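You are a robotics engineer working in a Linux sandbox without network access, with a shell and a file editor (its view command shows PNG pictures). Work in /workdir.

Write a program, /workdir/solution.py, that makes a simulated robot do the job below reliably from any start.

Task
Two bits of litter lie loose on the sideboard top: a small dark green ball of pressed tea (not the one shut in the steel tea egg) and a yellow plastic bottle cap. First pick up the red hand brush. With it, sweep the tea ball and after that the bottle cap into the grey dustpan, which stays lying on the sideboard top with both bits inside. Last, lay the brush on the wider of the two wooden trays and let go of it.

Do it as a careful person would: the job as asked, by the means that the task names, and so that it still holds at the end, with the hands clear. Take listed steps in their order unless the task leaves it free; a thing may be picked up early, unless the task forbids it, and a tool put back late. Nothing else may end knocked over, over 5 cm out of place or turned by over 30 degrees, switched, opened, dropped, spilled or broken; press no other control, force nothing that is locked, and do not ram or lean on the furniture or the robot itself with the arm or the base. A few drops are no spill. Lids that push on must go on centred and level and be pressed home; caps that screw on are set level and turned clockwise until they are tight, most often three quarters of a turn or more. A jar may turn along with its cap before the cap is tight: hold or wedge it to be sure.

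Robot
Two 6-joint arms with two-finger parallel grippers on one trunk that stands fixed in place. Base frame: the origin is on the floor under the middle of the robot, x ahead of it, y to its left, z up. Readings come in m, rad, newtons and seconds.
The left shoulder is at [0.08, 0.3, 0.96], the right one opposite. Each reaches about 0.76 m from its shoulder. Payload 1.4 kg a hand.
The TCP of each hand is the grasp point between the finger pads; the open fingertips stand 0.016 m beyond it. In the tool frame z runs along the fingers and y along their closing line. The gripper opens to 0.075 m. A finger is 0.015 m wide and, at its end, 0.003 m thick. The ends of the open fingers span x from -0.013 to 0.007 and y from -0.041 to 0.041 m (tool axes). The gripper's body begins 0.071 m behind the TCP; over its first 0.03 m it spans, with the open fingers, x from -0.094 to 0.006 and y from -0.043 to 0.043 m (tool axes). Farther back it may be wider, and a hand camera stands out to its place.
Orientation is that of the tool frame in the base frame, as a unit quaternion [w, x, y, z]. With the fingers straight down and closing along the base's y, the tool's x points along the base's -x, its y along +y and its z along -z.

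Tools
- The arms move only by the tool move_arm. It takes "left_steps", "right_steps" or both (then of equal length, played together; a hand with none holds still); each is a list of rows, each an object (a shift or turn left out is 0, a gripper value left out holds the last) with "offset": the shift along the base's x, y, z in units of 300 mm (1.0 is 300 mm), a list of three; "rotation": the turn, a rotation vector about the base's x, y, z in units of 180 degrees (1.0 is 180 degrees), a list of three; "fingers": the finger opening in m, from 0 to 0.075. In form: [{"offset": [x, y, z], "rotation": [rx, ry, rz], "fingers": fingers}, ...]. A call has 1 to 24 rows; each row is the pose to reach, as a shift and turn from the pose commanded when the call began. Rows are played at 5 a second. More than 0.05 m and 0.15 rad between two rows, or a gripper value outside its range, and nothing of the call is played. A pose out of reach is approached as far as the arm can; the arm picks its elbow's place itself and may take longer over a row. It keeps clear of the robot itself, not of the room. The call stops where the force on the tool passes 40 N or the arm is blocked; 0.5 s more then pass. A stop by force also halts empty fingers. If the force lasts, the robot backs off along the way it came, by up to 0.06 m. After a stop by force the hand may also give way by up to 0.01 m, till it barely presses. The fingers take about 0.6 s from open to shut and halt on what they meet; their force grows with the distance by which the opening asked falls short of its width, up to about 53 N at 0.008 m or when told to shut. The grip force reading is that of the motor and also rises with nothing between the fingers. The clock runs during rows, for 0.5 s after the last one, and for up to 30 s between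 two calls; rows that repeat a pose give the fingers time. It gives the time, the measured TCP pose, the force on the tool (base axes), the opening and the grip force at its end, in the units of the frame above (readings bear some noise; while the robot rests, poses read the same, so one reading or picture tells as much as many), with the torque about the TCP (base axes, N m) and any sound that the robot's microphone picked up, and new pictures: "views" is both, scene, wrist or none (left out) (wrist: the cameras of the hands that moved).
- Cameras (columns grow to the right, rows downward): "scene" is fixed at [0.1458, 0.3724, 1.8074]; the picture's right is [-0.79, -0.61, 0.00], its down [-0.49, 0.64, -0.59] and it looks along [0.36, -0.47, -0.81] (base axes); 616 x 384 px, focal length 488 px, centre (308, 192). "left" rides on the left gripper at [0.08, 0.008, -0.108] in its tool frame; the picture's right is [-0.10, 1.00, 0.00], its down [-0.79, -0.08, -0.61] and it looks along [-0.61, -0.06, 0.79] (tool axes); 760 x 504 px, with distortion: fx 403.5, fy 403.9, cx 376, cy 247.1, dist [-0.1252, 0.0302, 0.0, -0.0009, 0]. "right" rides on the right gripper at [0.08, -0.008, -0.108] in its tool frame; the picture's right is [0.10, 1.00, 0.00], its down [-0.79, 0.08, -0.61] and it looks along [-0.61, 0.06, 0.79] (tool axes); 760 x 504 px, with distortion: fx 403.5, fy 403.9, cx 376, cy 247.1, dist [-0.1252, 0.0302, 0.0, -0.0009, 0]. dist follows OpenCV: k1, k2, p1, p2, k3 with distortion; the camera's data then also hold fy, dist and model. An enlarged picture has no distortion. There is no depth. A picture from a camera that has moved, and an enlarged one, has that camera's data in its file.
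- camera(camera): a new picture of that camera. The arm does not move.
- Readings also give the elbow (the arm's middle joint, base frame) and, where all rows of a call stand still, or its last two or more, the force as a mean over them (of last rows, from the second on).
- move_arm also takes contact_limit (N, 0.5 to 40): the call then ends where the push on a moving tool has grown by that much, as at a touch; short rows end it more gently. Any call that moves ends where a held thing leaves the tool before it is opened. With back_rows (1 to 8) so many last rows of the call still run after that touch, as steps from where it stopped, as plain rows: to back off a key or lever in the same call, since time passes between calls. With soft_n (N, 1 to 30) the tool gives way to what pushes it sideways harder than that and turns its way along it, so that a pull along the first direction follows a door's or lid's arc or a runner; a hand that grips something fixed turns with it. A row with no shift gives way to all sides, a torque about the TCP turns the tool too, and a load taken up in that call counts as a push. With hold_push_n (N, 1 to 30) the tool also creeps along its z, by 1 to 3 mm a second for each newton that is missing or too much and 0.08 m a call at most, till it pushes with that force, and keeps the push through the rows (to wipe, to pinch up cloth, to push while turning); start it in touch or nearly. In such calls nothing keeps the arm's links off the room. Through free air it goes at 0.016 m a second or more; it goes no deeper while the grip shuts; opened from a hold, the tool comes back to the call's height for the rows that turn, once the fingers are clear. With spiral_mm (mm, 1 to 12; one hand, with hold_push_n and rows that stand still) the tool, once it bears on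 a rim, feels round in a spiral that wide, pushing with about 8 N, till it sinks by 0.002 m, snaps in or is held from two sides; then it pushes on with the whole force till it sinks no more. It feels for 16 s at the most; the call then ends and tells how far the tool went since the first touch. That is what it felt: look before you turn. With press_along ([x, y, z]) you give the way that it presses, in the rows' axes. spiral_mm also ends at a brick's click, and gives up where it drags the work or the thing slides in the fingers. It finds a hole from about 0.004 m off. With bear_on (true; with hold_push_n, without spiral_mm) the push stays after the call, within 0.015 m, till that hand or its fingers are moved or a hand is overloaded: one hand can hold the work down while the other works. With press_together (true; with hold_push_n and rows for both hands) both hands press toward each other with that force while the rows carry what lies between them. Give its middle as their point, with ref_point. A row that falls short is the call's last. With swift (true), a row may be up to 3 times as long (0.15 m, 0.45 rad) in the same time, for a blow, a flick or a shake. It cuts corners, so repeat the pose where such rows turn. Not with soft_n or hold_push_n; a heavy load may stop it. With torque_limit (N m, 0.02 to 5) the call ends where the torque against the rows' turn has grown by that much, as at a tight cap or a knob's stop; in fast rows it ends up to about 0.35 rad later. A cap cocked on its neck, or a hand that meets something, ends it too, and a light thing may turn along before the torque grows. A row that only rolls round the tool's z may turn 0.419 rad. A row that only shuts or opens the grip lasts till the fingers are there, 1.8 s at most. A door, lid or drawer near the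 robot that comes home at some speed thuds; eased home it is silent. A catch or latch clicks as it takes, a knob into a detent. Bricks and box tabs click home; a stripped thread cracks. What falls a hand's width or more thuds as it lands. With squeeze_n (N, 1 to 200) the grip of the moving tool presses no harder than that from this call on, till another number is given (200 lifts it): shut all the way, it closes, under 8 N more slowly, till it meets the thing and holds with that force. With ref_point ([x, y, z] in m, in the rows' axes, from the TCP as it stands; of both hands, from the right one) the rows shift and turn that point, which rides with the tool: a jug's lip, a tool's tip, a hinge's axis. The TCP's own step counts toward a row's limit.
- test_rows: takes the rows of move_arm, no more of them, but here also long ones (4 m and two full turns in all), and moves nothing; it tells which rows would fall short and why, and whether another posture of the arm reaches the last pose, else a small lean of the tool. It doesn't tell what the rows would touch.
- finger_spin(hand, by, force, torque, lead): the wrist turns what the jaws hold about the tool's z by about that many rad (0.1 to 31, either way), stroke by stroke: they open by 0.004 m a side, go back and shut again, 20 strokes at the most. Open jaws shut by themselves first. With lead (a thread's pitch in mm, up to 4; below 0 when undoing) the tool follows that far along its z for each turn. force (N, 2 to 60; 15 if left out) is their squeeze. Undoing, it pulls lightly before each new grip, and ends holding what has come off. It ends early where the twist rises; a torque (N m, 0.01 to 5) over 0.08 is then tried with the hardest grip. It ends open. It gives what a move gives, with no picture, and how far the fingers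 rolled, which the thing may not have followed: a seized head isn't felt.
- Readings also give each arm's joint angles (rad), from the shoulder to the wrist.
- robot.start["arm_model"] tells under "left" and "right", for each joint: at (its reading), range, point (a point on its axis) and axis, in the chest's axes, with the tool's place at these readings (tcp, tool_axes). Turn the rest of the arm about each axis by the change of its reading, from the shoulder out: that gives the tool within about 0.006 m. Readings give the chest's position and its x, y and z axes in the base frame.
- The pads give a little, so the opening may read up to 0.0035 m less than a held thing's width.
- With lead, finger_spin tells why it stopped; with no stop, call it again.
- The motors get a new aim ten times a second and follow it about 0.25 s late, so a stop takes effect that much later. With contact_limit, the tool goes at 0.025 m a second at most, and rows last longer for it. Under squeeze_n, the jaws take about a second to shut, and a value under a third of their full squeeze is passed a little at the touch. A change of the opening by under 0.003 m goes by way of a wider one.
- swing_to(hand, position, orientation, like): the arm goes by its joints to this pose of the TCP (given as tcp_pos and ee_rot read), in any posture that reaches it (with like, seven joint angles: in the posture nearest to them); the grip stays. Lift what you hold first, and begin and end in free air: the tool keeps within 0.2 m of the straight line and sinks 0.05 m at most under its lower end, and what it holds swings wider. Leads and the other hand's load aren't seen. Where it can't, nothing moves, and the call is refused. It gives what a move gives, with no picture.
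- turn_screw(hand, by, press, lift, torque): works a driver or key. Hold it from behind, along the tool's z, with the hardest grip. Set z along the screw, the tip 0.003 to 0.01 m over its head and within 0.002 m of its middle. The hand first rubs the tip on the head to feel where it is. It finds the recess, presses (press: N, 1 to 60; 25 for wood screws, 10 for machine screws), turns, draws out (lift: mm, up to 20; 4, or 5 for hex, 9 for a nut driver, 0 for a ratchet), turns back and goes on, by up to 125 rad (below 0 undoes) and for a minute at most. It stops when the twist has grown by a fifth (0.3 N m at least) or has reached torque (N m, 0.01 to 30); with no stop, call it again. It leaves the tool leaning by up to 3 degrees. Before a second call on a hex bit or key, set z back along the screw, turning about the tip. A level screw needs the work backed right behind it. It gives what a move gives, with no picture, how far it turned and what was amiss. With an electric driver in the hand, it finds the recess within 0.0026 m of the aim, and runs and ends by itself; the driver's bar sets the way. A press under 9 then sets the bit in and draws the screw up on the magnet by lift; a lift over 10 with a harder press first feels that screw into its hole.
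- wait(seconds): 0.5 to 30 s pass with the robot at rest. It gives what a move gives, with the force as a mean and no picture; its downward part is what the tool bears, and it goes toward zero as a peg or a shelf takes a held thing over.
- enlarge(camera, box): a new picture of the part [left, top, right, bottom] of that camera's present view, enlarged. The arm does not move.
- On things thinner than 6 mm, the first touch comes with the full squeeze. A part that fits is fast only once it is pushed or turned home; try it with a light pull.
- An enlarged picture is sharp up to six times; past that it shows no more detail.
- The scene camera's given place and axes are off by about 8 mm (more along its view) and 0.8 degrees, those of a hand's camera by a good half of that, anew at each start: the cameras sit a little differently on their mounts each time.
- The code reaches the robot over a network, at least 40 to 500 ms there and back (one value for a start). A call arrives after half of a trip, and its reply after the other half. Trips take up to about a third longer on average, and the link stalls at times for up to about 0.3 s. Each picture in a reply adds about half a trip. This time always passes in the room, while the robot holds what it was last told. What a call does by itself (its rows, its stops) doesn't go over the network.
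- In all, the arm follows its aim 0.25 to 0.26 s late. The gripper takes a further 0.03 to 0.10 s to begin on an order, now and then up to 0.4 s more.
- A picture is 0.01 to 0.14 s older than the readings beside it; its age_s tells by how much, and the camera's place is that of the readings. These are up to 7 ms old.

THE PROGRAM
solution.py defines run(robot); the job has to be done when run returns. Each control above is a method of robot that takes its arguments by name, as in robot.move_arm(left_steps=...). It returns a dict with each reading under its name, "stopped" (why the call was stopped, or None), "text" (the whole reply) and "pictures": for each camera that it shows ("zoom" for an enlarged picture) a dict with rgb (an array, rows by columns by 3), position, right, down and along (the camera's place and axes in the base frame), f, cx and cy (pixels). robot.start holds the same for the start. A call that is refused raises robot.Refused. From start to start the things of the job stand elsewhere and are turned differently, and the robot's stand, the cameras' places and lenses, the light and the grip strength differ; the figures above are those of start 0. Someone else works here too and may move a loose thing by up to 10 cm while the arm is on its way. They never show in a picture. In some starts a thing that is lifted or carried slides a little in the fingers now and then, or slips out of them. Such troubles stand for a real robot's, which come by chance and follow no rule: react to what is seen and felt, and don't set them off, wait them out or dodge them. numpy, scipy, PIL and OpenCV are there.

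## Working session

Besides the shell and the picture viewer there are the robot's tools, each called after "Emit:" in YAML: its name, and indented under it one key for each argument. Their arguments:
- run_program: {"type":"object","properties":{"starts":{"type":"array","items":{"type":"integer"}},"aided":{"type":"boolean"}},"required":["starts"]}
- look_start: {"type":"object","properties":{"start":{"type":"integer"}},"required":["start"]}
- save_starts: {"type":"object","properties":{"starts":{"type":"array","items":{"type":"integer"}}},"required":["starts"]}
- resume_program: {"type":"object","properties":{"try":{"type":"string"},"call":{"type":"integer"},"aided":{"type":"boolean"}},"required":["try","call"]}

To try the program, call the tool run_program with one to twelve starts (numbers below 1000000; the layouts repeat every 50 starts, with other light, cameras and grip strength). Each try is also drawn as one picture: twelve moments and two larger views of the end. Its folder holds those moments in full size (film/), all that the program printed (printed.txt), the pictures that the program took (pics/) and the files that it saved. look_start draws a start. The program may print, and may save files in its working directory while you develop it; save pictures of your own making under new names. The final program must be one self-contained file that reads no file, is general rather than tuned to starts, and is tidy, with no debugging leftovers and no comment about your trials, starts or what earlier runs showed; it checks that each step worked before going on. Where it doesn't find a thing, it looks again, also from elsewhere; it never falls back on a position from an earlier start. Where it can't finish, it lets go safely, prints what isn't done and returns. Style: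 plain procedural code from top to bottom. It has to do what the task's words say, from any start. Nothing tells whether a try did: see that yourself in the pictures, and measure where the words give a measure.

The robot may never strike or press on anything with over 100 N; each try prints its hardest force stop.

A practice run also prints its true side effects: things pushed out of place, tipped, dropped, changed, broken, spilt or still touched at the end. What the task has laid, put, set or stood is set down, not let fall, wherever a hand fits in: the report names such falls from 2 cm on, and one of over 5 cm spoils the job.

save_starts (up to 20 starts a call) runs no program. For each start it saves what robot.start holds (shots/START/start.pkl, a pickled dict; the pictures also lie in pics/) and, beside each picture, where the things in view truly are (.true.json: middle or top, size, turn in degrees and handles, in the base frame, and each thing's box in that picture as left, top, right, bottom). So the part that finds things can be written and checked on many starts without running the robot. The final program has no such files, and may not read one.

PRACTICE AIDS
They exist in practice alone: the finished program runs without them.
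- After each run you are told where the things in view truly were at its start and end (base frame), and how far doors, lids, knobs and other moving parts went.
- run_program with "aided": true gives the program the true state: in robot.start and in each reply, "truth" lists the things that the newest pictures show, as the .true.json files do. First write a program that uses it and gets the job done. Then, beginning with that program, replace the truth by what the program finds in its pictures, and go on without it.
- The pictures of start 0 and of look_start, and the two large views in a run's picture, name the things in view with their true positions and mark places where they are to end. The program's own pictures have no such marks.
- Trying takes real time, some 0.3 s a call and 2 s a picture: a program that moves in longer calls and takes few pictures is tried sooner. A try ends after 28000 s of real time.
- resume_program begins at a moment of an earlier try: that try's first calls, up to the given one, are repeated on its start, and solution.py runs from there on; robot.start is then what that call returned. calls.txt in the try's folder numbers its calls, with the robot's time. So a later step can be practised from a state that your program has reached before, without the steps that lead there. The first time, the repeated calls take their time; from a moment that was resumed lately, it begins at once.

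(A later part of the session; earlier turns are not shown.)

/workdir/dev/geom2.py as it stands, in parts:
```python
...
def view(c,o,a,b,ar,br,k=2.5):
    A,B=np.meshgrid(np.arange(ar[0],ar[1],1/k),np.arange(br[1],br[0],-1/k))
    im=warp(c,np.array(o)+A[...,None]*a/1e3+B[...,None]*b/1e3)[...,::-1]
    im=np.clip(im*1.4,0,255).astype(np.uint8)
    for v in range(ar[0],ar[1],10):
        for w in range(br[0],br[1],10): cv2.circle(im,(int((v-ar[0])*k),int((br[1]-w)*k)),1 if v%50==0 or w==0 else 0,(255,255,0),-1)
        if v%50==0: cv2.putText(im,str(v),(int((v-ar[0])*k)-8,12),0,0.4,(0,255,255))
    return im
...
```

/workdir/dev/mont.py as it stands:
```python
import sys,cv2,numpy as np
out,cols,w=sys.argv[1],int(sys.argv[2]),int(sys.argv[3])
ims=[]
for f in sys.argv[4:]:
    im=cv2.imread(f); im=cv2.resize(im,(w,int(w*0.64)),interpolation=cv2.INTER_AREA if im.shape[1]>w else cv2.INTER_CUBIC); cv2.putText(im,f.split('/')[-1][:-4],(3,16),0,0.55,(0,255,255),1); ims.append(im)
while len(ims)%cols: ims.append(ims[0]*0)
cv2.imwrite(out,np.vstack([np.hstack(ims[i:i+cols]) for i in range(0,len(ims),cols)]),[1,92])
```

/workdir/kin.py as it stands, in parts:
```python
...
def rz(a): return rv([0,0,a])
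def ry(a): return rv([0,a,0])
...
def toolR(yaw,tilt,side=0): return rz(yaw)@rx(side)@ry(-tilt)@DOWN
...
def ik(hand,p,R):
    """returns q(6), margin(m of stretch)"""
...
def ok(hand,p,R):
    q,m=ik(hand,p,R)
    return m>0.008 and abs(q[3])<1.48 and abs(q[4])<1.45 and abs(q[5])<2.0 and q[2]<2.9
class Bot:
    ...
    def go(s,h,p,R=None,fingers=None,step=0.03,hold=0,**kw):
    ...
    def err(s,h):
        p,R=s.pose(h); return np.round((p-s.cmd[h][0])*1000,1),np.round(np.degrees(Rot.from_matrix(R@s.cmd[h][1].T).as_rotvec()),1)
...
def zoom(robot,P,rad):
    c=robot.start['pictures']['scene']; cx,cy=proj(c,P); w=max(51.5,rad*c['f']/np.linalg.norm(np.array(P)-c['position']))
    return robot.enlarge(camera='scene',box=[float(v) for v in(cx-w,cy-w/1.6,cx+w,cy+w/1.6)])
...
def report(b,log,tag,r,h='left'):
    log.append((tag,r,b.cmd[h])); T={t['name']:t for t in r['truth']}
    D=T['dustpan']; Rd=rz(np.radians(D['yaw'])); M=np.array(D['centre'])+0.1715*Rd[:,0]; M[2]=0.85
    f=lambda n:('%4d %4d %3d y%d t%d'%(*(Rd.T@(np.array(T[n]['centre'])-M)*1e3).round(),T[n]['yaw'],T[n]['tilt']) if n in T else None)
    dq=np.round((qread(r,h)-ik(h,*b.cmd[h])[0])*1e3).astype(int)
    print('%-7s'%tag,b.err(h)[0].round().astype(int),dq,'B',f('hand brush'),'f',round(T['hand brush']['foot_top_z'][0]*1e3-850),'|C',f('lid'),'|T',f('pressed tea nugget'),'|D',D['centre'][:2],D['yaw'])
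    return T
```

Emit:
run_program:
  starts: [4]
  aided: true

```text
start 4: the program ran to its end; ended at 46 s after 18 calls; force stops 0; side effects: hand brush is still touched; picture: runs/006_start4/film.png
truly, at the start (base frame, m): hand brush middle [0.41, 0.305, 0.889], turned -73.0 degrees; pressed tea nugget middle [0.664, 0.056, 0.859], turned -97.0 degrees; dustpan middle [0.59, -0.258, 0.882], turned 90.0 degrees; lid middle [0.52, -0.02, 0.856], turned -90.0 degrees; wide wooden tray middle [0.705, 0.292, 0.859], turned -98.0 degrees; middle left sideboard drawer middle [0.537, -0.289, 0.715], slid to 0.0 (shut 0.0, open 0.32); narrow wooden tray middle [0.802, -0.107, 0.859], turned -105.0 degrees
truly, at the end (base frame, m): hand brush middle [0.58, -0.11, 0.9], turned -21.0 degrees; pressed tea nugget middle [0.656, -0.153, 0.865], turned -70.0 degrees; dustpan middle [0.585, -0.27, 0.882], turned 86.0 degrees; lid middle [0.52, -0.02, 0.856], turned -90.0 degrees; wide wooden tray middle [0.705, 0.292, 0.859], turned -98.0 degrees; narrow wooden tray middle [0.802, -0.107, 0.859], turned -105.0 degrees; middle left sideboard drawer middle [0.537, -0.289, 0.715], slid to 0.0 (shut 0.0, open 0.32); torn wrapper scrap middle [0.809, -0.045, 0.86], its own corners [[0.812, -0.057, 0.858], [0.793, -0.049, 0.858], [0.805, -0.042, 0.861], [0.822, -0.032, 0.858]], 100% lying open; empty tea wrapper middle [0.829, -0.081, 0.862], its own corners [[0.799, -0.069, 0.858], [0.806, -0.12, 0.862], [0.875, -0.102, 0.87], [0.859, -0.038, 0.861]], 100% lying open; far left sideboard drawer middle [0.537, 0.194, 0.715], slid to 0.0 (shut 0.0, open 0.32)
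truly, parts that move: middle left sideboard drawer slides from 0 (shut) to 320 (open) mm: 0 at the start, 0 to 0 on the way, 0 at the end; far left sideboard drawer slides from 0 (shut) to 320 (open) mm: 0 at the start, 0 to 0 on the way, 0 at the end
pre     [0 2 2] [  4 -10   4  -5   7  -4] B  391  180  39 y-73 t0 f 0 |C   66   70   6 y-90 t0 |T  143  -74   9 y-97 t0 |D [0.59, -0.258] 90.0
grip    [-1  1  1] [ 1 -8  4 -3  7 -2] B  392  173  39 y-73 t3 f -1 |C   66   70   6 y-90 t0 |T  143  -74   9 y-97 t0 |D [0.59, -0.258] 90.0
lift    [ -4   4 -14] [  3  15  29 -21  27   1] B  396  176  92 y-73 t2 f 50 |C   66   70   6 y-90 t0 |T  143  -74   9 y-97 t0 |D [0.59, -0.258] 90.0
over    [-14   7 -14] [ 5  0 29 43 -1  5] B  214   12  74 y-24 t11 f 7 |C   66   70   6 y-90 t0 |T  143  -74   9 y-97 t0 |D [0.59, -0.258] 90.0
z0.030  [-2  2  3] [ 1 -4 -9 24  1  3] B  208   -4  56 y-24 t8 f -2 |C   66   70   6 y-90 t0 |T  143  -74   9 y-97 t0 |D [0.59, -0.258] 90.0
z0.015  [ 3  0 10] [  0 -14  -5  -7   3   0] B  206  -11  51 y-24 t6 f -1 |C   66   70   6 y-90 t0 |T  143  -74   9 y-97 t0 |D [0.59, -0.258] 90.0
z0.010  [ 6 -1 12] [  0 -16  -8 -13   4   1] B  206  -14  50 y-24 t5 f -1 |C   66   70   6 y-90 t0 |T  143  -74   9 y-97 t0 |D [0.59, -0.258] 90.0
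y0.000  [10  6 11] [ 11 -25  15 -39  25   6] B  115   16  46 y-22 t5 f -5 |C   66   70   6 y-90 t0 |T   76  -60   9 y-69 t0 |D [0.59, -0.258] 90.0
y-0.040 [ 9  5 13] [  8 -28  17 -38  30   1] B   76   16  46 y-22 t5 f -5 |C   66   70   6 y-90 t0 |T   36  -60   9 y-65 t0 |D [0.59, -0.258] 90.0
y-0.060 [11  5 13] [ 10 -27  17 -44  31   4] B   55   14  46 y-22 t5 f -6 |C   66   70   6 y-90 t0 |T   16  -62   9 y-67 t0 |D [0.59, -0.258] 90.0
y-0.080 [12  5 14] [ 10 -20   3 -32  34   1] B   36   12  46 y-22 t5 f -6 |C   66   70   6 y-90 t0 |T   -3  -64  10 y-66 t9 |D [0.59, -0.258] 90.0
y-0.100 [13  7 15] [ 10 -21   0 -25  46  -1] B   22   12  47 y-21 t5 f -5 |C   68   72   6 y-90 t0 |T  -17  -64  12 y-70 t10 |D [0.588, -0.261] 89.0
y-0.120 [14  6 16] [ 12 -25  10 -41  41   4] B    9   12  48 y-21 t4 f -2 |C   74   78   6 y-90 t0 |T  -30  -65  14 y-69 t10 |D [0.585, -0.269] 87.0
y-0.140 [12  4 17] [  9 -29  13 -39  38   2] B  -12   16  50 y-21 t3 f 3 |C   73   82   6 y-90 t0 |T  -50  -63  15 y-70 t13 |D [0.585, -0.27] 86.0
```

```bash
cd /workdir; p=runs/006_start4/pics; f=($(ls $p/*_left.png)); g=($(ls $p/*_scene.png)); python3 dev/mont.py dev/b.jpg 3 520 ${f[1]} ${f[2]} ${f[3]} ${f[4]} ${g[4]} ${g[14]}
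```

```text
(no output)
```

View /workdir/dev/b.jpg

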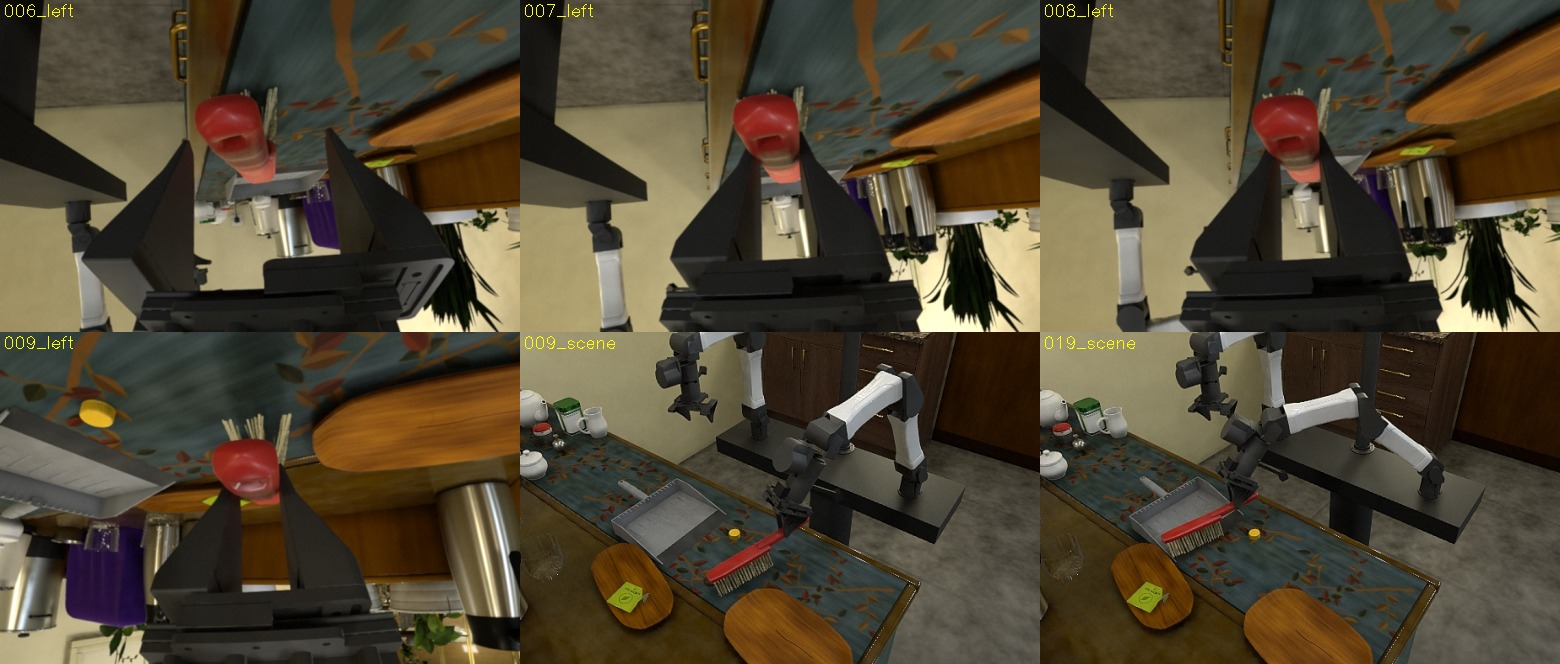

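```bash
cd /workdir; head -12 runs/006_start4/calls.txt; cat > solution.py <<'E'
import sys; sys.path.insert(0,'/workdir')
import numpy as np, pickle, os
from kin import *
def run(robot):
    b=Bot(robot); log=[]
    rep=lambda t,r:report(b,log,t,r)
    gx=-0.07; tilt=0.65
    def at(c,yaw,z,x=0.0): return np.array([c[0],c[1],0.85+0.06+z])+rz(yaw)@[gx-x,0,0],toolR(yaw,tilt)
    yaw=-0.35
    b.cmd['left']=at([0.66,0.10],yaw,0.07,0.064)
    tilt=0.74
    rep('over',b.go('left',*at([0.535,0.04],yaw,0.07,0.064),step=0.015,hold=2,views='both'))
    for z in (0.03,0.02,0.012):
        rep('z%.3f'%z,b.go('left',*at([0.535,0.04],yaw,z,0.064),step=0.005,hold=3,views='scene'))
    for y in (-0.04,-0.06,-0.07,-0.08,-0.1,-0.12,-0.14,-0.16,-0.18):
        rep('y%.3f'%y,b.go('left',*at([0.535,y],yaw,z,0.064),step=0.008,hold=3,views='scene'))
    pickle.dump(log,open('log.pkl','wb'))
E
```

```text
1 1.5 s move_arm
2 3.1 s move_arm
3 4.9 s move_arm
4 8.2 s move_arm
5 10.4 s move_arm
6 12.8 s move_arm
7 15.8 s move_arm
8 20.8 s move_arm
9 24.2 s move_arm
10 26.5 s move_arm
11 28.4 s move_arm
12 32.7 s move_arm
```

Emit:
resume_program:
  try: "006_start4"
  call: 8
  aided: true

```text
start 4: the program ran to its end; ended at 52 s after 13 calls; force stops 0; side effects: dustpan was pushed out of place; hand brush is still touched; picture: runs/007_start4/film.png
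truly, at the start (base frame, m): hand brush middle [0.41, 0.305, 0.889], turned -73.0 degrees; pressed tea nugget middle [0.664, 0.056, 0.859], turned -97.0 degrees; dustpan middle [0.59, -0.258, 0.882], turned 90.0 degrees; lid middle [0.52, -0.02, 0.856], turned -90.0 degrees; wide wooden tray middle [0.705, 0.292, 0.859], turned -98.0 degrees; middle left sideboard drawer middle [0.537, -0.289, 0.715], slid to 0.0 (shut 0.0, open 0.32); narrow wooden tray middle [0.802, -0.107, 0.859], turned -105.0 degrees
truly, at the end (base frame, m): hand brush middle [0.488, -0.15, 0.894], turned -21.0 degrees; pressed tea nugget middle [0.642, 0.022, 0.859], turned -29.0 degrees; dustpan middle [0.615, -0.353, 0.882], turned 97.0 degrees; lid middle [0.499, -0.185, 0.857], turned -130.0 degrees; wide wooden tray middle [0.705, 0.292, 0.859], turned -98.0 degrees; middle left sideboard drawer middle [0.537, -0.289, 0.715], slid to 0.0 (shut 0.0, open 0.32); narrow wooden tray middle [0.803, -0.107, 0.859], turned -105.0 degrees; far left sideboard drawer middle [0.537, 0.194, 0.715], slid to 0.0 (shut 0.0, open 0.32); torn wrapper scrap middle [0.81, -0.045, 0.86], its own corners [[0.813, -0.057, 0.858], [0.793, -0.05, 0.858], [0.805, -0.042, 0.861], [0.822, -0.032, 0.858]], 100% lying open; empty tea wrapper middle [0.83, -0.081, 0.862], its own corners [[0.8, -0.069, 0.858], [0.807, -0.12, 0.862], [0.875, -0.102, 0.87], [0.859, -0.038, 0.861]], 100% lying open
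truly, parts that move: middle left sideboard drawer slides from 0 (shut) to 320 (open) mm: 0 at the start, 0 to 0 on the way, 0 at the end; far left sideboard drawer slides from 0 (shut) to 320 (open) mm: 0 at the start, 0 to 0 on the way, 0 at the end
over    [-11   6 -18] [  2  34  -7  68 -11   2] B  149  133  70 y-24 t9 f 11 |C   66   70   6 y-90 t0 |T  108  -52   9 y-29 t0 |D [0.59, -0.258] 90.0
z0.030  [-7  3 -4] [-1 -2  1 33 -5 -2] B  145  126  50 y-24 t5 f -1 |C   66   70   6 y-90 t0 |T  108  -52   9 y-29 t0 |D [0.59, -0.258] 90.0
z0.020  [-3  1  1] [-1 -6 -2 18 -4 -2] B  143  122  47 y-24 t4 f -1 |C   66   70   6 y-90 t0 |T  108  -52   9 y-29 t0 |D [0.59, -0.258] 90.0
z0.012  [ 0 -1  5] [ -1 -10  -6   7  -2  -2] B  140  118  44 y-24 t4 f -1 |C   66   70   6 y-90 t0 |T  108  -52   9 y-29 t0 |D [0.59, -0.258] 90.0
y-0.040 [5 4 5] [  7 -14  11 -18  19   2] B   70  110  43 y-23 t3 f -2 |C   26   79   6 y-107 t0 |T  108  -52   9 y-29 t0 |D [0.59, -0.258] 90.0
y-0.060 [7 5 6] [  9 -14  10 -20  26   2] B   52  108  43 y-22 t3 f -2 |C   15   82   7 y-113 t0 |T  108  -52   9 y-29 t0 |D [0.59, -0.258] 90.0
y-0.070 [8 5 6] [  9  -9   2 -14  33   2] B   43  106  43 y-22 t2 f -2 |C   14   91   8 y-127 t5 |T  108  -52   9 y-29 t0 |D [0.59, -0.258] 90.0
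y-0.080 [7 8 7] [  8 -16   6  -8  38   1] B   42  105  43 y-22 t2 f -1 |C   14   90   8 y-129 t6 |T  112  -55   9 y-29 t0 |D [0.592, -0.262] 91.0
y-0.100 [8 8 7] [ 10 -17  10 -15  35   5] B   43  103  43 y-22 t2 f -1 |C   14   89   8 y-128 t7 |T  127  -60   9 y-29 t0 |D [0.598, -0.279] 93.0
y-0.120 [8 7 8] [  9 -15   5 -10  37   2] B   43  101  43 y-22 t2 f -1 |C   15   88   9 y-129 t8 |T  145  -63   9 y-29 t0 |D [0.601, -0.298] 94.0
y-0.140 [8 7 9] [  9 -17   7 -10  36   1] B   44  102  43 y-22 t2 f -1 |C   15   89   9 y-127 t8 |T  163  -66   9 y-29 t0 |D [0.605, -0.317] 95.0
y-0.160 [ 8  6 10] [  8 -16   1  -4  37  -1] B   46   97  44 y-21 t3 f -1 |C   14   87   9 y-125 t9 |T  179  -76   9 y-29 t0 |D [0.609, -0.335] 97.0
y-0.180 [10  6 10] [ 10 -15   0  -9  38   0] B   45  101  44 y-21 t2 f -1 |C    9   95   7 y-130 t3 |T  197  -72   9 y-29 t0 |D [0.615, -0.353] 97.0
```

```bash
cd /workdir; cat > solution.py <<'E'
import sys; sys.path.insert(0,'/workdir')
import numpy as np, pickle, os
from kin import *
def run(robot):
    b=Bot(robot); log=[]
    rep=lambda t,r:report(b,log,t,r)
    gx=-0.07; tilt=0.65
    def at(c,yaw,z,x=0.0): return np.array([c[0],c[1],0.85+0.06+z])+rz(yaw)@[gx-x,0,0],toolR(yaw,tilt)
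    yaw=-0.35
    b.cmd['left']=at([0.66,0.10],yaw,0.07,0.064)
    tilt=0.76; yaw=-0.2
    b.go('left',*at([0.62,0.10],yaw,0.09,0.064),step=0.015)
    b.go('left',*at([0.565,0.03],yaw,0.09,0.064),step=0.015)
    z=0.012
    rep('z%.3f'%z,b.go('left',*at([0.565,0.03],yaw,z,0.064),step=0.005,hold=3,views='scene'))
    rep('y',b.go('left',*at([0.565,-0.15],yaw,z+0.008,0.064),step=0.047,hold=3,views='both'))
    zoom(robot,[0.55,-0.15,0.86],0.15)
    pickle.dump(log,open('log.pkl','wb'))
E
```

```text
(no output)
```

Emit:
resume_program:
  try: "006_start4"
  call: 8
  aided: true

```text
start 4: the program ran to its end; ended at 32 s after 5 calls; force stops 0; side effects: dustpan was pushed out of place; hand brush is still touched; picture: runs/008_start4/film.png
truly, at the start (base frame, m): hand brush middle [0.41, 0.305, 0.889], turned -73.0 degrees; pressed tea nugget middle [0.664, 0.056, 0.859], turned -97.0 degrees; dustpan middle [0.59, -0.258, 0.882], turned 90.0 degrees; lid middle [0.52, -0.02, 0.856], turned -90.0 degrees; wide wooden tray middle [0.705, 0.292, 0.859], turned -98.0 degrees; middle left sideboard drawer middle [0.537, -0.289, 0.715], slid to 0.0 (shut 0.0, open 0.32); narrow wooden tray middle [0.802, -0.107, 0.859], turned -105.0 degrees
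truly, at the end (base frame, m): hand brush middle [0.51, -0.129, 0.901], turned -13.0 degrees; pressed tea nugget middle [0.664, 0.056, 0.859], turned -97.0 degrees; dustpan middle [0.601, -0.318, 0.882], turned 96.0 degrees; lid middle [0.398, -0.142, 0.866], turned 168.0 degrees; wide wooden tray middle [0.705, 0.292, 0.859], turned -98.0 degrees; middle left sideboard drawer middle [0.537, -0.289, 0.715], slid to 0.0 (shut 0.0, open 0.32); narrow wooden tray middle [0.802, -0.107, 0.859], turned -105.0 degrees; torn wrapper scrap middle [0.809, -0.045, 0.86], its own corners [[0.812, -0.057, 0.858], [0.793, -0.049, 0.858], [0.805, -0.042, 0.861], [0.822, -0.032, 0.858]], 100% lying open; far left sideboard drawer middle [0.537, 0.194, 0.715], slid to 0.0 (shut 0.0, open 0.32); empty tea wrapper middle [0.829, -0.081, 0.862], its own corners [[0.799, -0.069, 0.858], [0.806, -0.12, 0.862], [0.875, -0.102, 0.87], [0.859, -0.038, 0.861]], 100% lying open
truly, parts that move: middle left sideboard drawer slides from 0 (shut) to 320 (open) mm: 0 at the start, 0 to 0 on the way, 0 at the end; far left sideboard drawer slides from 0 (shut) to 320 (open) mm: 0 at the start, 0 to 0 on the way, 0 at the end
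z0.012  [ 6 -6 16] [ -2 -18 -17 -15   1   3] B  118   84  51 y-16 t6 f -2 |C   66   70   6 y-90 t0 |T  143  -74   9 y-97 t0 |D [0.59, -0.258] 90.0
y       [ 6  6 14] [ -1 -31  22 -22  57  -1] B   26   71  51 y-13 t6 f -2 |C    7  132  16 y-12 t90 |T  194 -102   9 y-97 t0 |D [0.601, -0.318] 96.0
```

```bash
cd /workdir; cat > solution.py <<'E'
import sys; sys.path.insert(0,'/workdir')
import numpy as np, pickle, os
from kin import *
def run(robot):
    b=Bot(robot); log=[]
    rep=lambda t,r:(report(b,log,t,r),print('      F',r.get('left_mean force'),r.get('right_mean force')))
    gx=-0.07; tilt=0.65
    def at(c,yaw,z,x=0.0): return np.array([c[0],c[1],0.85+0.06+z])+rz(yaw)@[gx-x,0,0],toolR(yaw,tilt)
    yaw=-0.35
    b.cmd['left']=at([0.66,0.10],yaw,0.07,0.064)
    b.go('right',[0.54,-0.265,0.99],toolR(0.1,0.5,0.25),fingers=0.0)
    b.go('right',[0.54,-0.265,0.88],step=0.015)
    r=b.go('right',[0.54,-0.265,0.825],step=0.006,hold=3,views='both'); print(b.err('right'),r['right_mean force'])
    tilt=0.74; yaw=-0.25
    b.go('left',*at([0.62,0.10],yaw,0.09,0.064),step=0.015)
    b.go('left',*at([0.555,0.03],yaw,0.09,0.064),step=0.015)
    z=0.012
    rep('z%.3f'%z,b.go('left',*at([0.555,0.03],yaw,z,0.064),step=0.005,hold=3,views='both'))
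    for y in (-0.06,-0.08,-0.09,-0.1,-0.11,-0.12,-0.14,-0.16):
        rep('y%.3f'%y,b.go('left',*at([0.555,y],yaw,z,0.064),step=0.008,hold=3,views='scene'))
    zoom(robot,[0.55,-0.15,0.86],0.25)
    robot.camera(camera='right')
    pickle.dump(log,open('log.pkl','wb'))
E
```

```text
(no output)
```

Emit:
resume_program:
  try: "006_start4"
  call: 8
  aided: true

```text
start 4: the program ran to its end; ended at 57 s after 16 calls; force stops 0; side effects: dustpan is still touched; hand brush is still touched; picture: runs/009_start4/film.png
truly, at the start (base frame, m): hand brush middle [0.41, 0.305, 0.889], turned -73.0 degrees; pressed tea nugget middle [0.664, 0.056, 0.859], turned -97.0 degrees; dustpan middle [0.59, -0.258, 0.882], turned 90.0 degrees; lid middle [0.52, -0.02, 0.856], turned -90.0 degrees; wide wooden tray middle [0.705, 0.292, 0.859], turned -98.0 degrees; middle left sideboard drawer middle [0.537, -0.289, 0.715], slid to 0.0 (shut 0.0, open 0.32); narrow wooden tray middle [0.802, -0.107, 0.859], turned -105.0 degrees
truly, at the end (base frame, m): hand brush middle [0.503, -0.143, 0.896], turned -16.0 degrees; pressed tea nugget middle [0.664, 0.056, 0.859], turned -97.0 degrees; dustpan middle [0.596, -0.255, 0.882], turned 90.0 degrees; lid middle [0.493, -0.234, 0.86], turned 123.0 degrees; wide wooden tray middle [0.705, 0.292, 0.859], turned -98.0 degrees; middle left sideboard drawer middle [0.537, -0.289, 0.715], slid to 0.0 (shut 0.0, open 0.32); narrow wooden tray middle [0.803, -0.107, 0.859], turned -105.0 degrees; empty tea wrapper middle [0.83, -0.081, 0.862], its own corners [[0.8, -0.069, 0.858], [0.807, -0.12, 0.862], [0.876, -0.102, 0.87], [0.859, -0.037, 0.861]], 100% lying open; torn wrapper scrap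 middle [0.81, -0.045, 0.86], its own corners [[0.813, -0.057, 0.858], [0.794, -0.049, 0.858], [0.805, -0.042, 0.861], [0.823, -0.032, 0.858]], 100% lying open; glass middle [0.898, -0.324, 0.893], turned -90.0 degrees; glass middle [0.888, -0.563, 0.893], turned -80.0 degrees
truly, parts that move: middle left sideboard drawer slides from 0 (shut) to 320 (open) mm: 0 at the start, 0 to 0 on the way, 0 at the end; far left sideboard drawer slides from 0 (shut) to 320 (open) mm: 0 at the start, 0 to 0 on the way, 0 at the end
(array([22.8,  1.8, 49.2]), array([ 1.8, -7.6,  0.6])) [-3.67, -1.52, 14.0]
z0.012  [ 2 -3  9] [ -4 -12 -14   6   2   2] B  121  103  47 y-18 t4 f -1 |C   63   76   6 y-90 t0 |T  140  -68   9 y-97 t0 |D [0.596, -0.255] 90.0
      F [-0.08, 0.77, 2.53] [-3.53, -1.46, 13.9]
y-0.060 [8 6 8] [  9 -17  11 -24  29  10] B   44   95  43 y-16 t3 f -4 |C   14   83   7 y-113 t0 |T  140  -68   9 y-97 t0 |D [0.596, -0.255] 90.0
      F [-3.31, 5.48, -0.55] [-3.88, -1.37, 14.06]
y-0.080 [10 12  9] [ 12 -18   7  -6  55   9] B   34   91  43 y-15 t3 f -3 |C   14   80   7 y-123 t1 |T  140  -68   9 y-97 t0 |D [0.596, -0.255] 90.0
      F [-2.91, 6.3, 0.4] [-3.69, -1.56, 14.22]
y-0.090 [11 16  9] [ 16 -19   7   3  64  12] B   29   89  43 y-15 t3 f -4 |C   14   78   7 y-128 t1 |T  140  -68   9 y-97 t0 |D [0.596, -0.255] 90.0
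      F [-3.7, 8.03, 0.07] [-3.79, -1.63, 13.73]
y-0.100 [12 19  9] [ 18 -18   7   6  76  12] B   23   87  43 y-14 t3 f -4 |C   14   77   7 y-134 t3 |T  140  -68   9 y-97 t0 |D [0.596, -0.255] 90.0
      F [-3.16, 7.92, 0.51] [-3.81, -1.74, 13.7]
y-0.110 [13 23 10] [ 19 -23  12  15  91  10] B   19   86  43 y-13 t4 f -4 |C   14   76   8 y-136 t5 |T  140  -68   9 y-97 t0 |D [0.596, -0.255] 90.0
      F [-3.39, 8.79, 0.67] [-4.04, -1.58, 13.87]
y-0.120 [15 26 11] [ 22 -22   6  26  98  11] B   13   84  44 y-13 t4 f -3 |C   13   74  10 y-141 t12 |T  140  -68   9 y-97 t0 |D [0.596, -0.255] 90.0
      F [-4.15, 9.94, 0.43] [-3.84, -1.78, 13.91]
y-0.140 [22 28 16] [ 31 -22  -2  19 107  19] B   -4   76  49 y-12 t4 f 5 |C    8   70  15 y-160 t37 |T  140  -68   9 y-97 t0 |D [0.596, -0.255] 90.0
      F [-3.11, 10.03, 0.98] [-4.18, -1.79, 13.68]
y-0.160 [ 7  1 12] [  1 -20  12 -33  35  11] B  -60   93  46 y-16 t2 f 3 |C -151  103  10 y123 t180 |T  140  -68   9 y-97 t0 |D [0.596, -0.255] 90.0
      F [-3.79, 6.67, -1.13] [-3.69, -1.57, 13.97]
```

```bash
cd /workdir
cat > solution.py <<'E'
import sys; sys.path.insert(0,'/workdir')
import numpy as np, pickle, os
from kin import *
def feas(h,p,yaw,tilt,side=0):
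    for t in np.arange(tilt,1.2,0.05):
        w=np.arctan2(p[1]-(0.3 if h=='left' else -0.3),p[0]-0.06)
        R=rz(w)@ry(tilt-t)@rz(-w)@toolR(yaw,tilt,side)
        if ok(h,np.array(p),R) and ik(h,np.array(p),R)[0][3]<1.42: return p,R
def run(robot):
    b=Bot(robot); log=[]
    for h,s in(('left',1),('right',-1)):
        p,R=b.cmd[h]; b.go(h,*feas(h,p+[0,0,0.11],0,0)); b.go(h,*feas(h,[0.2,0.53*s,1.0],0.95*s,0))
    log.append(robot.camera(camera='scene'))
    for P,rad in (([0.55,0.0,0.85],.2),([0.55,-0.3,0.85],.33),([0.5,0.2,0.85],.3),([0.7,0.22,0.85],.33)):
        log.append(zoom(robot,P,rad))
    for h,p,yaw,tilt,side in [('right',[0.42,-0.42,1.0],0,0,0),('right',[0.42,-0.2,1.0],0.3,0,0),('right',[0.48,-0.1,1.0],1.3,0,0),('right',[0.45,-0.05,1.0],-0.6,0,0),('right',[0.42,-0.08,0.98],0.5,0.5,0),('right',[0.42,-0.08,1.0],0.2,0.1,0.4),('right',[0.5,-0.05,1.03],0.5,0.3,-0.3),('right',[0.35,-0.2,1.0],0.3,0,0),('right',[0.2,-0.53,1.0],-0.95,0,0),
        ('left',[0.4,0.25,1.0],0,0,0),('left',[0.4,0.05,1.0],-0.4,0,0),('left',[0.5,0.12,1.0],-1.57,0.3,0),('left',[0.42,0.0,1.0],0.3,0.1,0),('left',[0.38,0.02,0.99],-0.1,0.55,0),('left',[0.5,0.0,1.0],-0.7,0.5,0),('left',[0.45,0.28,1.0],-1.4,0.5,0),('left',[0.45,0.05,1.0],-0.4,0.2,0.35),('left',[0.42,-0.08,1.0],-0.3,0.4,-0.3)]:
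        r=b.go(h,*feas(h,p,yaw,tilt,side),views='wrist' if p[0]>0.3 else 'none',hold=2); log.append(r)
    pickle.dump(log,open('log.pkl','wb'))
E
```

```text
(no output)
```

Emit:
run_program:
  starts: [4,18,51,56,64,122]
  aided: true

```text
start 4: the program crashed; ended at 10 s after 9 calls; force stops 0; side effects: none; picture: runs/010_start4/film.png
truly, at the start (base frame, m): hand brush middle [0.41, 0.305, 0.889], turned -73.0 degrees; pressed tea nugget middle [0.664, 0.056, 0.859], turned -97.0 degrees; dustpan middle [0.59, -0.258, 0.882], turned 90.0 degrees; lid middle [0.52, -0.02, 0.856], turned -90.0 degrees; wide wooden tray middle [0.705, 0.292, 0.859], turned -98.0 degrees; middle left sideboard drawer middle [0.537, -0.289, 0.715], slid to 0.0 (shut 0.0, open 0.32); narrow wooden tray middle [0.802, -0.107, 0.859], turned -105.0 degrees
truly, at the end (base frame, m): hand brush middle [0.41, 0.305, 0.889], turned -73.0 degrees; pressed tea nugget middle [0.664, 0.056, 0.859], turned -97.0 degrees; dustpan middle [0.59, -0.258, 0.882], turned 90.0 degrees; lid middle [0.52, -0.02, 0.856], turned -90.0 degrees; wide wooden tray middle [0.705, 0.292, 0.859], turned -98.0 degrees; milk jug middle [0.425, -0.825, 0.9], turned 0.0 degrees
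truly, parts that move: middle left sideboard drawer slides from 0 (shut) to 320 (open) mm: 0 at the start, 0 to 0 on the way, 0 at the end
Traceback (most recent call last):
  File "solution.py", line 15, in run
    log.append(zoom(robot,P,rad))
               ~~~~^^^^^^^^^^^^^
  File "/workdir/kin.py", line 66, in zoom
    return robot.enlarge(camera='scene',box=[float(v) for v in(cx-w,cy-w/1.6,cx+w,cy+w/1.6)])
           ~~~~~~~~~~~~~^^^^^^^^^^^^^^^^^^^^^^^^^^^^^^^^^^^^^^^^^^^^^^^^^^^^^^^^^^^^^^^^^^^^^
Refused: 432.57835849347975 is not a number from 0 to 384

start 18: the program crashed; ended at 10 s after 7 calls; force stops 0; side effects: none; picture: runs/010_start18/film.png
truly, at the start (base frame, m): hand brush middle [0.407, 0.219, 0.889], turned -77.0 degrees; pressed tea nugget middle [0.461, 0.012, 0.859], turned 123.0 degrees; dustpan middle [0.59, -0.258, 0.882], turned 90.0 degrees; lid middle [0.52, -0.02, 0.856], turned -90.0 degrees; wide wooden tray middle [0.705, 0.277, 0.859], turned 23.0 degrees; far left sideboard drawer middle [0.537, 0.194, 0.715], slid to 0.0 (shut 0.0, open 0.32); middle left sideboard drawer middle [0.537, -0.289, 0.715], slid to 0.0 (shut 0.0, open 0.32); narrow wooden tray middle [0.802, -0.107, 0.859], turned -105.0 degrees
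truly, at the end (base frame, m): hand brush middle [0.407, 0.219, 0.889], turned -77.0 degrees; pressed tea nugget middle [0.461, 0.012, 0.859], turned 123.0 degrees; dustpan middle [0.59, -0.258, 0.882], turned 90.0 degrees; lid middle [0.52, -0.02, 0.856], turned -90.0 degrees; wide wooden tray middle [0.705, 0.277, 0.859], turned 23.0 degrees; milk jug middle [0.425, -0.825, 0.9], turned 0.0 degrees
truly, parts that move: far left sideboard drawer slides from 0 (shut) to 320 (open) mm: 0 at the start, 0 to 0 on the way, 0 at the end; middle left sideboard drawer slides from 0 (shut) to 320 (open) mm: 0 at the start, 0 to 0 on the way, 0 at the end
Traceback (most recent call last):
  File "solution.py", line 15, in run
    log.append(zoom(robot,P,rad))
               ~~~~^^^^^^^^^^^^^
  File "/workdir/kin.py", line 66, in zoom
    return robot.enlarge(camera='scene',box=[float(v) for v in(cx-w,cy-w/1.6,cx+w,cy+w/1.6)])
           ~~~~~~~~~~~~~^^^^^^^^^^^^^^^^^^^^^^^^^^^^^^^^^^^^^^^^^^^^^^^^^^^^^^^^^^^^^^^^^^^^^
Refused: -33.549294865932495 is not a number from 0 to 616

start 51: the program crashed; ended at 10 s after 9 calls; force stops 0; side effects: none; picture: runs/010_start51/film.png
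truly, at the start (base frame, m): hand brush middle [0.488, 0.214, 0.889], turned -90.0 degrees; pressed tea nugget middle [0.483, 0.021, 0.859], turned 38.0 degrees; dustpan middle [0.527, -0.32, 0.882], turned 91.0 degrees; lid middle [0.52, -0.07, 0.856], turned -90.0 degrees; wide wooden tray middle [0.718, 0.208, 0.859], turned 90.0 degrees; far left sideboard drawer middle [0.537, 0.144, 0.715], slid to 0.0 (shut 0.0, open 0.32); middle left sideboard drawer middle [0.537, -0.339, 0.715], slid to 0.0 (shut 0.0, open 0.32)
truly, at the end (base frame, m): hand brush middle [0.488, 0.214, 0.889], turned -90.0 degrees; pressed tea nugget middle [0.483, 0.021, 0.859], turned 38.0 degrees; dustpan middle [0.527, -0.32, 0.882], turned 91.0 degrees; lid middle [0.52, -0.07, 0.856], turned -90.0 degrees; wide wooden tray middle [0.718, 0.208, 0.859], turned 90.0 degrees; milk jug middle [0.425, -0.875, 0.9], turned 0.0 degrees
truly, parts that move: far left sideboard drawer slides from 0 (shut) to 320 (open) mm: 0 at the start, 0 to 0 on the way, 0 at the end; middle left sideboard drawer slides from 0 (shut) to 320 (open) mm: 0 at the start, 0 to 0 on the way, 0 at the end
Traceback (most recent call last):
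  File "solution.py", line 15, in run
    log.append(zoom(robot,P,rad))
               ~~~~^^^^^^^^^^^^^
  File "/workdir/kin.py", line 66, in zoom
    return robot.enlarge(camera='scene',box=[float(v) for v in(cx-w,cy-w/1.6,cx+w,cy+w/1.6)])
           ~~~~~~~~~~~~~^^^^^^^^^^^^^^^^^^^^^^^^^^^^^^^^^^^^^^^^^^^^^^^^^^^^^^^^^^^^^^^^^^^^^
Refused: 406.6613203842672 is not a number from 0 to 384

start 56: the program ran to its end; ended at 65 s after 27 calls; force stops 0; side effects: none; picture: runs/010_start56/film.png
truly, at the start (base frame, m): hand brush middle [0.474, 0.158, 0.889], turned 94.0 degrees; pressed tea nugget middle [0.603, -0.007, 0.859], turned 93.0 degrees; dustpan middle [0.59, -0.308, 0.882], turned 90.0 degrees; lid middle [0.52, -0.07, 0.856], turned -90.0 degrees; wide wooden tray middle [0.741, 0.221, 0.859], turned -55.0 degrees; middle left sideboard drawer middle [0.537, -0.339, 0.715], slid to 0.0 (shut 0.0, open 0.32); far left sideboard drawer middle [0.537, 0.144, 0.715], slid to 0.0 (shut 0.0, open 0.32); narrow wooden tray middle [0.802, -0.157, 0.859], turned -105.0 degrees
truly, at the end (base frame, m): hand brush middle [0.474, 0.158, 0.889], turned 94.0 degrees; pressed tea nugget middle [0.603, -0.007, 0.859], turned 93.0 degrees; dustpan middle [0.59, -0.308, 0.882], turned 90.0 degrees; lid middle [0.52, -0.07, 0.856], turned -90.0 degrees; wide wooden tray middle [0.741, 0.221, 0.859], turned -55.0 degrees; middle left sideboard drawer middle [0.537, -0.339, 0.715], slid to 0.0 (shut 0.0, open 0.32); torn wrapper scrap middle [0.809, -0.095, 0.86], its own corners [[0.812, -0.107, 0.858], [0.793, -0.099, 0.858], [0.805, -0.092, 0.861], [0.822, -0.082, 0.858]], 100% lying open; narrow wooden tray middle [0.802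, -0.157, 0.859], turned -105.0 degrees; empty tea wrapper middle [0.829, -0.131, 0.862], its own corners [[0.799, -0.119, 0.858], [0.806, -0.17, 0.862], [0.875, -0.152, 0.87], [0.859, -0.088, 0.861]], 100% lying open
truly, parts that move: middle left sideboard drawer slides from 0 (shut) to 320 (open) mm: 0 at the start, 0 to 0 on the way, 0 at the end; far left sideboard drawer slides from 0 (shut) to 320 (open) mm: 0 at the start, 0 to 0 on the way, 0 at the end

start 64: the simulator could not run this start; take another

start 122: the program crashed; ended at 9 s after 9 calls; force stops 0; side effects: none; picture: runs/010_start122/film.png
truly, at the start (base frame, m): hand brush middle [0.41, 0.255, 0.889], turned -92.0 degrees; pressed tea nugget middle [0.408, -0.054, 0.859], turned -24.0 degrees; dustpan middle [0.437, -0.271, 0.882], turned 0.0 degrees; lid middle [0.47, -0.07, 0.856], turned -90.0 degrees; wide wooden tray middle [0.625, 0.283, 0.859], turned 88.0 degrees; narrow wooden tray middle [0.752, -0.157, 0.859], turned -105.0 degrees; torn wrapper scrap middle [0.759, -0.095, 0.86], its own corners [[0.762, -0.107, 0.858], [0.743, -0.099, 0.858], [0.755, -0.092, 0.861], [0.772, -0.082, 0.858]], 100% lying open; empty tea wrapper middle [0.779, -0.131, 0.862], its own corners [[0.749, -0.119, 0.858], [0.756, -0.17, 0.862], [0.825, -0.152, 0.87], [0.809, -0.088, 0.861]], 100% lying open; glass middle [0.848, -0.374, 0.893], turned -90.0 degrees
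truly, at the end (base frame, m): hand brush middle [0.41, 0.255, 0.889], turned -92.0 degrees; pressed tea nugget middle [0.408, -0.054, 0.859], turned -24.0 degrees; dustpan middle [0.437, -0.271, 0.882], turned 0.0 degrees; lid middle [0.47, -0.07, 0.856], turned -90.0 degrees; wide wooden tray middle [0.625, 0.283, 0.859], turned 88.0 degrees; milk jug middle [0.375, -0.875, 0.9], turned 0.0 degrees; middle left sideboard drawer middle [0.487, -0.339, 0.715], slid to 0.0 (shut 0.0, open 0.32)
truly, parts that move: middle left sideboard drawer slides from 0 (shut) to 320 (open) mm: 0 at the start, 0 to 0 on the way, 0 at the end
Traceback (most recent call last):
  File "solution.py", line 15, in run
    log.append(zoom(robot,P,rad))
               ~~~~^^^^^^^^^^^^^
  File "/workdir/kin.py", line 66, in zoom
    return robot.enlarge(camera='scene',box=[float(v) for v in(cx-w,cy-w/1.6,cx+w,cy+w/1.6)])
           ~~~~~~~~~~~~~^^^^^^^^^^^^^^^^^^^^^^^^^^^^^^^^^^^^^^^^^^^^^^^^^^^^^^^^^^^^^^^^^^^^^
Refused: 459.0529863090488 is not a number from 0 to 384
```

```bash
cd /workdir; python3 - <<'E'
s=open('kin.py').read()
s=s.replace("    return robot.enlarge(","    w=min(w,300); cx=np.clip(cx,w+.01,615.99-w); cy=np.clip(cy,w/1.6+.01,383.99-w/1.6)\n    return robot.enlarge(")
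open('kin.py','w').write(s)
E
```

```text
(no output)
```

Emit:
run_program:
  starts: [4,18,51,122]
  aided: true

```text
start 4: the program ran to its end; ended at 67 s after 27 calls; force stops 0; side effects: none; picture: runs/011_start4/film.png
truly, at the start (base frame, m): hand brush middle [0.41, 0.305, 0.889], turned -73.0 degrees; pressed tea nugget middle [0.664, 0.056, 0.859], turned -97.0 degrees; dustpan middle [0.59, -0.258, 0.882], turned 90.0 degrees; lid middle [0.52, -0.02, 0.856], turned -90.0 degrees; wide wooden tray middle [0.705, 0.292, 0.859], turned -98.0 degrees; middle left sideboard drawer middle [0.537, -0.289, 0.715], slid to 0.0 (shut 0.0, open 0.32); narrow wooden tray middle [0.802, -0.107, 0.859], turned -105.0 degrees
truly, at the end (base frame, m): hand brush middle [0.41, 0.305, 0.889], turned -73.0 degrees; pressed tea nugget middle [0.664, 0.056, 0.859], turned -97.0 degrees; dustpan middle [0.59, -0.258, 0.882], turned 90.0 degrees; lid middle [0.52, -0.02, 0.856], turned -90.0 degrees; wide wooden tray middle [0.705, 0.292, 0.859], turned -98.0 degrees; middle left sideboard drawer middle [0.537, -0.289, 0.715], slid to 0.0 (shut 0.0, open 0.32); milk jug middle [0.425, -0.825, 0.9], turned 0.0 degrees; narrow wooden tray middle [0.802, -0.107, 0.859], turned -105.0 degrees; torn wrapper scrap middle [0.809, -0.045, 0.86], its own corners [[0.812, -0.057, 0.858], [0.793, -0.049, 0.858], [0.805, -0.042, 0.861], [0.822, -0.032, 0.858]], 100% lying open; empty tea wrapper middle [0.829, -0.081, 0.862], its own corners [[0.799, -0.069, 0.858], [0.806, -0.12, 0.862], [0.875, -0.102, 0.87], [0.859, -0.038, 0.861]], 100% lying open
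truly, parts that move: middle left sideboard drawer slides from 0 (shut) to 320 (open) mm: 0 at the start, 0 to 0 on the way, 0 at the end; far left sideboard drawer slides from 0 (shut) to 320 (open) mm: 0 at the start, 0 to 0 on the way, 0 at the end

start 18: the program ran to its end; ended at 67 s after 27 calls; force stops 0; side effects: none; picture: runs/011_start18/film.png
truly, at the start (base frame, m): hand brush middle [0.407, 0.219, 0.889], turned -77.0 degrees; pressed tea nugget middle [0.461, 0.012, 0.859], turned 123.0 degrees; dustpan middle [0.59, -0.258, 0.882], turned 90.0 degrees; lid middle [0.52, -0.02, 0.856], turned -90.0 degrees; wide wooden tray middle [0.705, 0.277, 0.859], turned 23.0 degrees; far left sideboard drawer middle [0.537, 0.194, 0.715], slid to 0.0 (shut 0.0, open 0.32); middle left sideboard drawer middle [0.537, -0.289, 0.715], slid to 0.0 (shut 0.0, open 0.32); narrow wooden tray middle [0.802, -0.107, 0.859], turned -105.0 degrees
truly, at the end (base frame, m): hand brush middle [0.407, 0.219, 0.889], turned -77.0 degrees; pressed tea nugget middle [0.461, 0.012, 0.859], turned 123.0 degrees; dustpan middle [0.59, -0.258, 0.882], turned 90.0 degrees; lid middle [0.52, -0.02, 0.856], turned -90.0 degrees; wide wooden tray middle [0.705, 0.277, 0.859], turned 23.0 degrees; middle left sideboard drawer middle [0.537, -0.289, 0.715], slid to 0.0 (shut 0.0, open 0.32); milk jug middle [0.425, -0.825, 0.9], turned 0.0 degrees; narrow wooden tray middle [0.802, -0.107, 0.859], turned -105.0 degrees; empty tea wrapper middle [0.829, -0.081, 0.862], its own corners [[0.799, -0.069, 0.858], [0.806, -0.12, 0.862], [0.875, -0.102, 0.87], [0.859, -0.038, 0.861]], 100% lying open
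truly, parts that move: far left sideboard drawer slides from 0 (shut) to 320 (open) mm: 0 at the start, 0 to 0 on the way, 0 at the end; middle left sideboard drawer slides from 0 (shut) to 320 (open) mm: 0 at the start, 0 to 0 on the way, 0 at the end

start 51: the program ran to its end; ended at 66 s after 27 calls; force stops 0; side effects: none; picture: runs/011_start51/film.png
truly, at the start (base frame, m): hand brush middle [0.488, 0.214, 0.889], turned -90.0 degrees; pressed tea nugget middle [0.483, 0.021, 0.859], turned 38.0 degrees; dustpan middle [0.527, -0.32, 0.882], turned 91.0 degrees; lid middle [0.52, -0.07, 0.856], turned -90.0 degrees; wide wooden tray middle [0.718, 0.208, 0.859], turned 90.0 degrees; far left sideboard drawer middle [0.537, 0.144, 0.715], slid to 0.0 (shut 0.0, open 0.32); middle left sideboard drawer middle [0.537, -0.339, 0.715], slid to 0.0 (shut 0.0, open 0.32)
truly, at the end (base frame, m): hand brush middle [0.488, 0.214, 0.889], turned -90.0 degrees; pressed tea nugget middle [0.483, 0.021, 0.859], turned 38.0 degrees; dustpan middle [0.527, -0.32, 0.882], turned 91.0 degrees; lid middle [0.52, -0.07, 0.856], turned -90.0 degrees; wide wooden tray middle [0.718, 0.208, 0.859], turned 90.0 degrees; middle left sideboard drawer middle [0.537, -0.339, 0.715], slid to 0.0 (shut 0.0, open 0.32); torn wrapper scrap middle [0.809, -0.095, 0.86], its own corners [[0.812, -0.107, 0.858], [0.793, -0.099, 0.858], [0.805, -0.092, 0.861], [0.822, -0.082, 0.858]], 100% lying open; narrow wooden tray middle [0.802, -0.157, 0.859], turned -105.0 degrees; milk jug middle [0.425, -0.875, 0.9], turned 0.0 degrees; empty tea wrapper middle [0.829, -0.131, 0.862], its own corners [[0.799, -0.119, 0.858], [0.806, -0.17, 0.862], [0.875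, -0.152, 0.87], [0.859, -0.088, 0.861]], 100% lying open
truly, parts that move: far left sideboard drawer slides from 0 (shut) to 320 (open) mm: 0 at the start, 0 to 0 on the way, 0 at the end; middle left sideboard drawer slides from 0 (shut) to 320 (open) mm: 0 at the start, 0 to 0 on the way, 0 at the end

start 122: the program ran to its end; ended at 61 s after 27 calls; force stops 0; side effects: none; picture: runs/011_start122/film.png
truly, at the start (base frame, m): hand brush middle [0.41, 0.255, 0.889], turned -92.0 degrees; pressed tea nugget middle [0.408, -0.054, 0.859], turned -24.0 degrees; dustpan middle [0.437, -0.271, 0.882], turned 0.0 degrees; lid middle [0.47, -0.07, 0.856], turned -90.0 degrees; wide wooden tray middle [0.625, 0.283, 0.859], turned 88.0 degrees; narrow wooden tray middle [0.752, -0.157, 0.859], turned -105.0 degrees; torn wrapper scrap middle [0.759, -0.095, 0.86], its own corners [[0.762, -0.107, 0.858], [0.743, -0.099, 0.858], [0.755, -0.092, 0.861], [0.772, -0.082, 0.858]], 100% lying open; empty tea wrapper middle [0.779, -0.131, 0.862], its own corners [[0.749, -0.119, 0.858], [0.756, -0.17, 0.862], [0.825, -0.152, 0.87], [0.809, -0.088, 0.861]], 100% lying open; glass middle [0.848, -0.374, 0.893], turned -90.0 degrees
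truly, at the end (base frame, m): hand brush middle [0.41, 0.255, 0.889], turned -92.0 degrees; pressed tea nugget middle [0.408, -0.054, 0.859], turned -24.0 degrees; dustpan middle [0.437, -0.271, 0.882], turned 0.0 degrees; lid middle [0.47, -0.07, 0.856], turned -90.0 degrees; wide wooden tray middle [0.625, 0.283, 0.859], turned 88.0 degrees; torn wrapper scrap middle [0.759, -0.095, 0.86], its own corners [[0.762, -0.107, 0.858], [0.743, -0.099, 0.858], [0.755, -0.092, 0.861], [0.772, -0.082, 0.858]], 100% lying open; narrow wooden tray middle [0.752, -0.157, 0.859], turned -105.0 degrees; empty tea wrapper middle [0.779, -0.131, 0.862], its own corners [[0.749, -0.119, 0.858], [0.756, -0.17, 0.862], [0.825, -0.152, 0.87], [0.809, -0.088, 0.861]], 100% lying open; middle left sideboard drawer middle [0.487, -0.339, 0.715], slid to 0.0 (shut 0.0, open 0.32); milk jug middle [0.375, -0.875, 0.9], turned 0.0 degrees
truly, parts that move: far left sideboard drawer slides from 0 (shut) to 320 (open) mm: 0 at the start, 0 to 0 on the way, 0 at the end; middle left sideboard drawer slides from 0 (shut) to 320 (open) mm: 0 at the start, 0 to 0 on the way, 0 at the end
```

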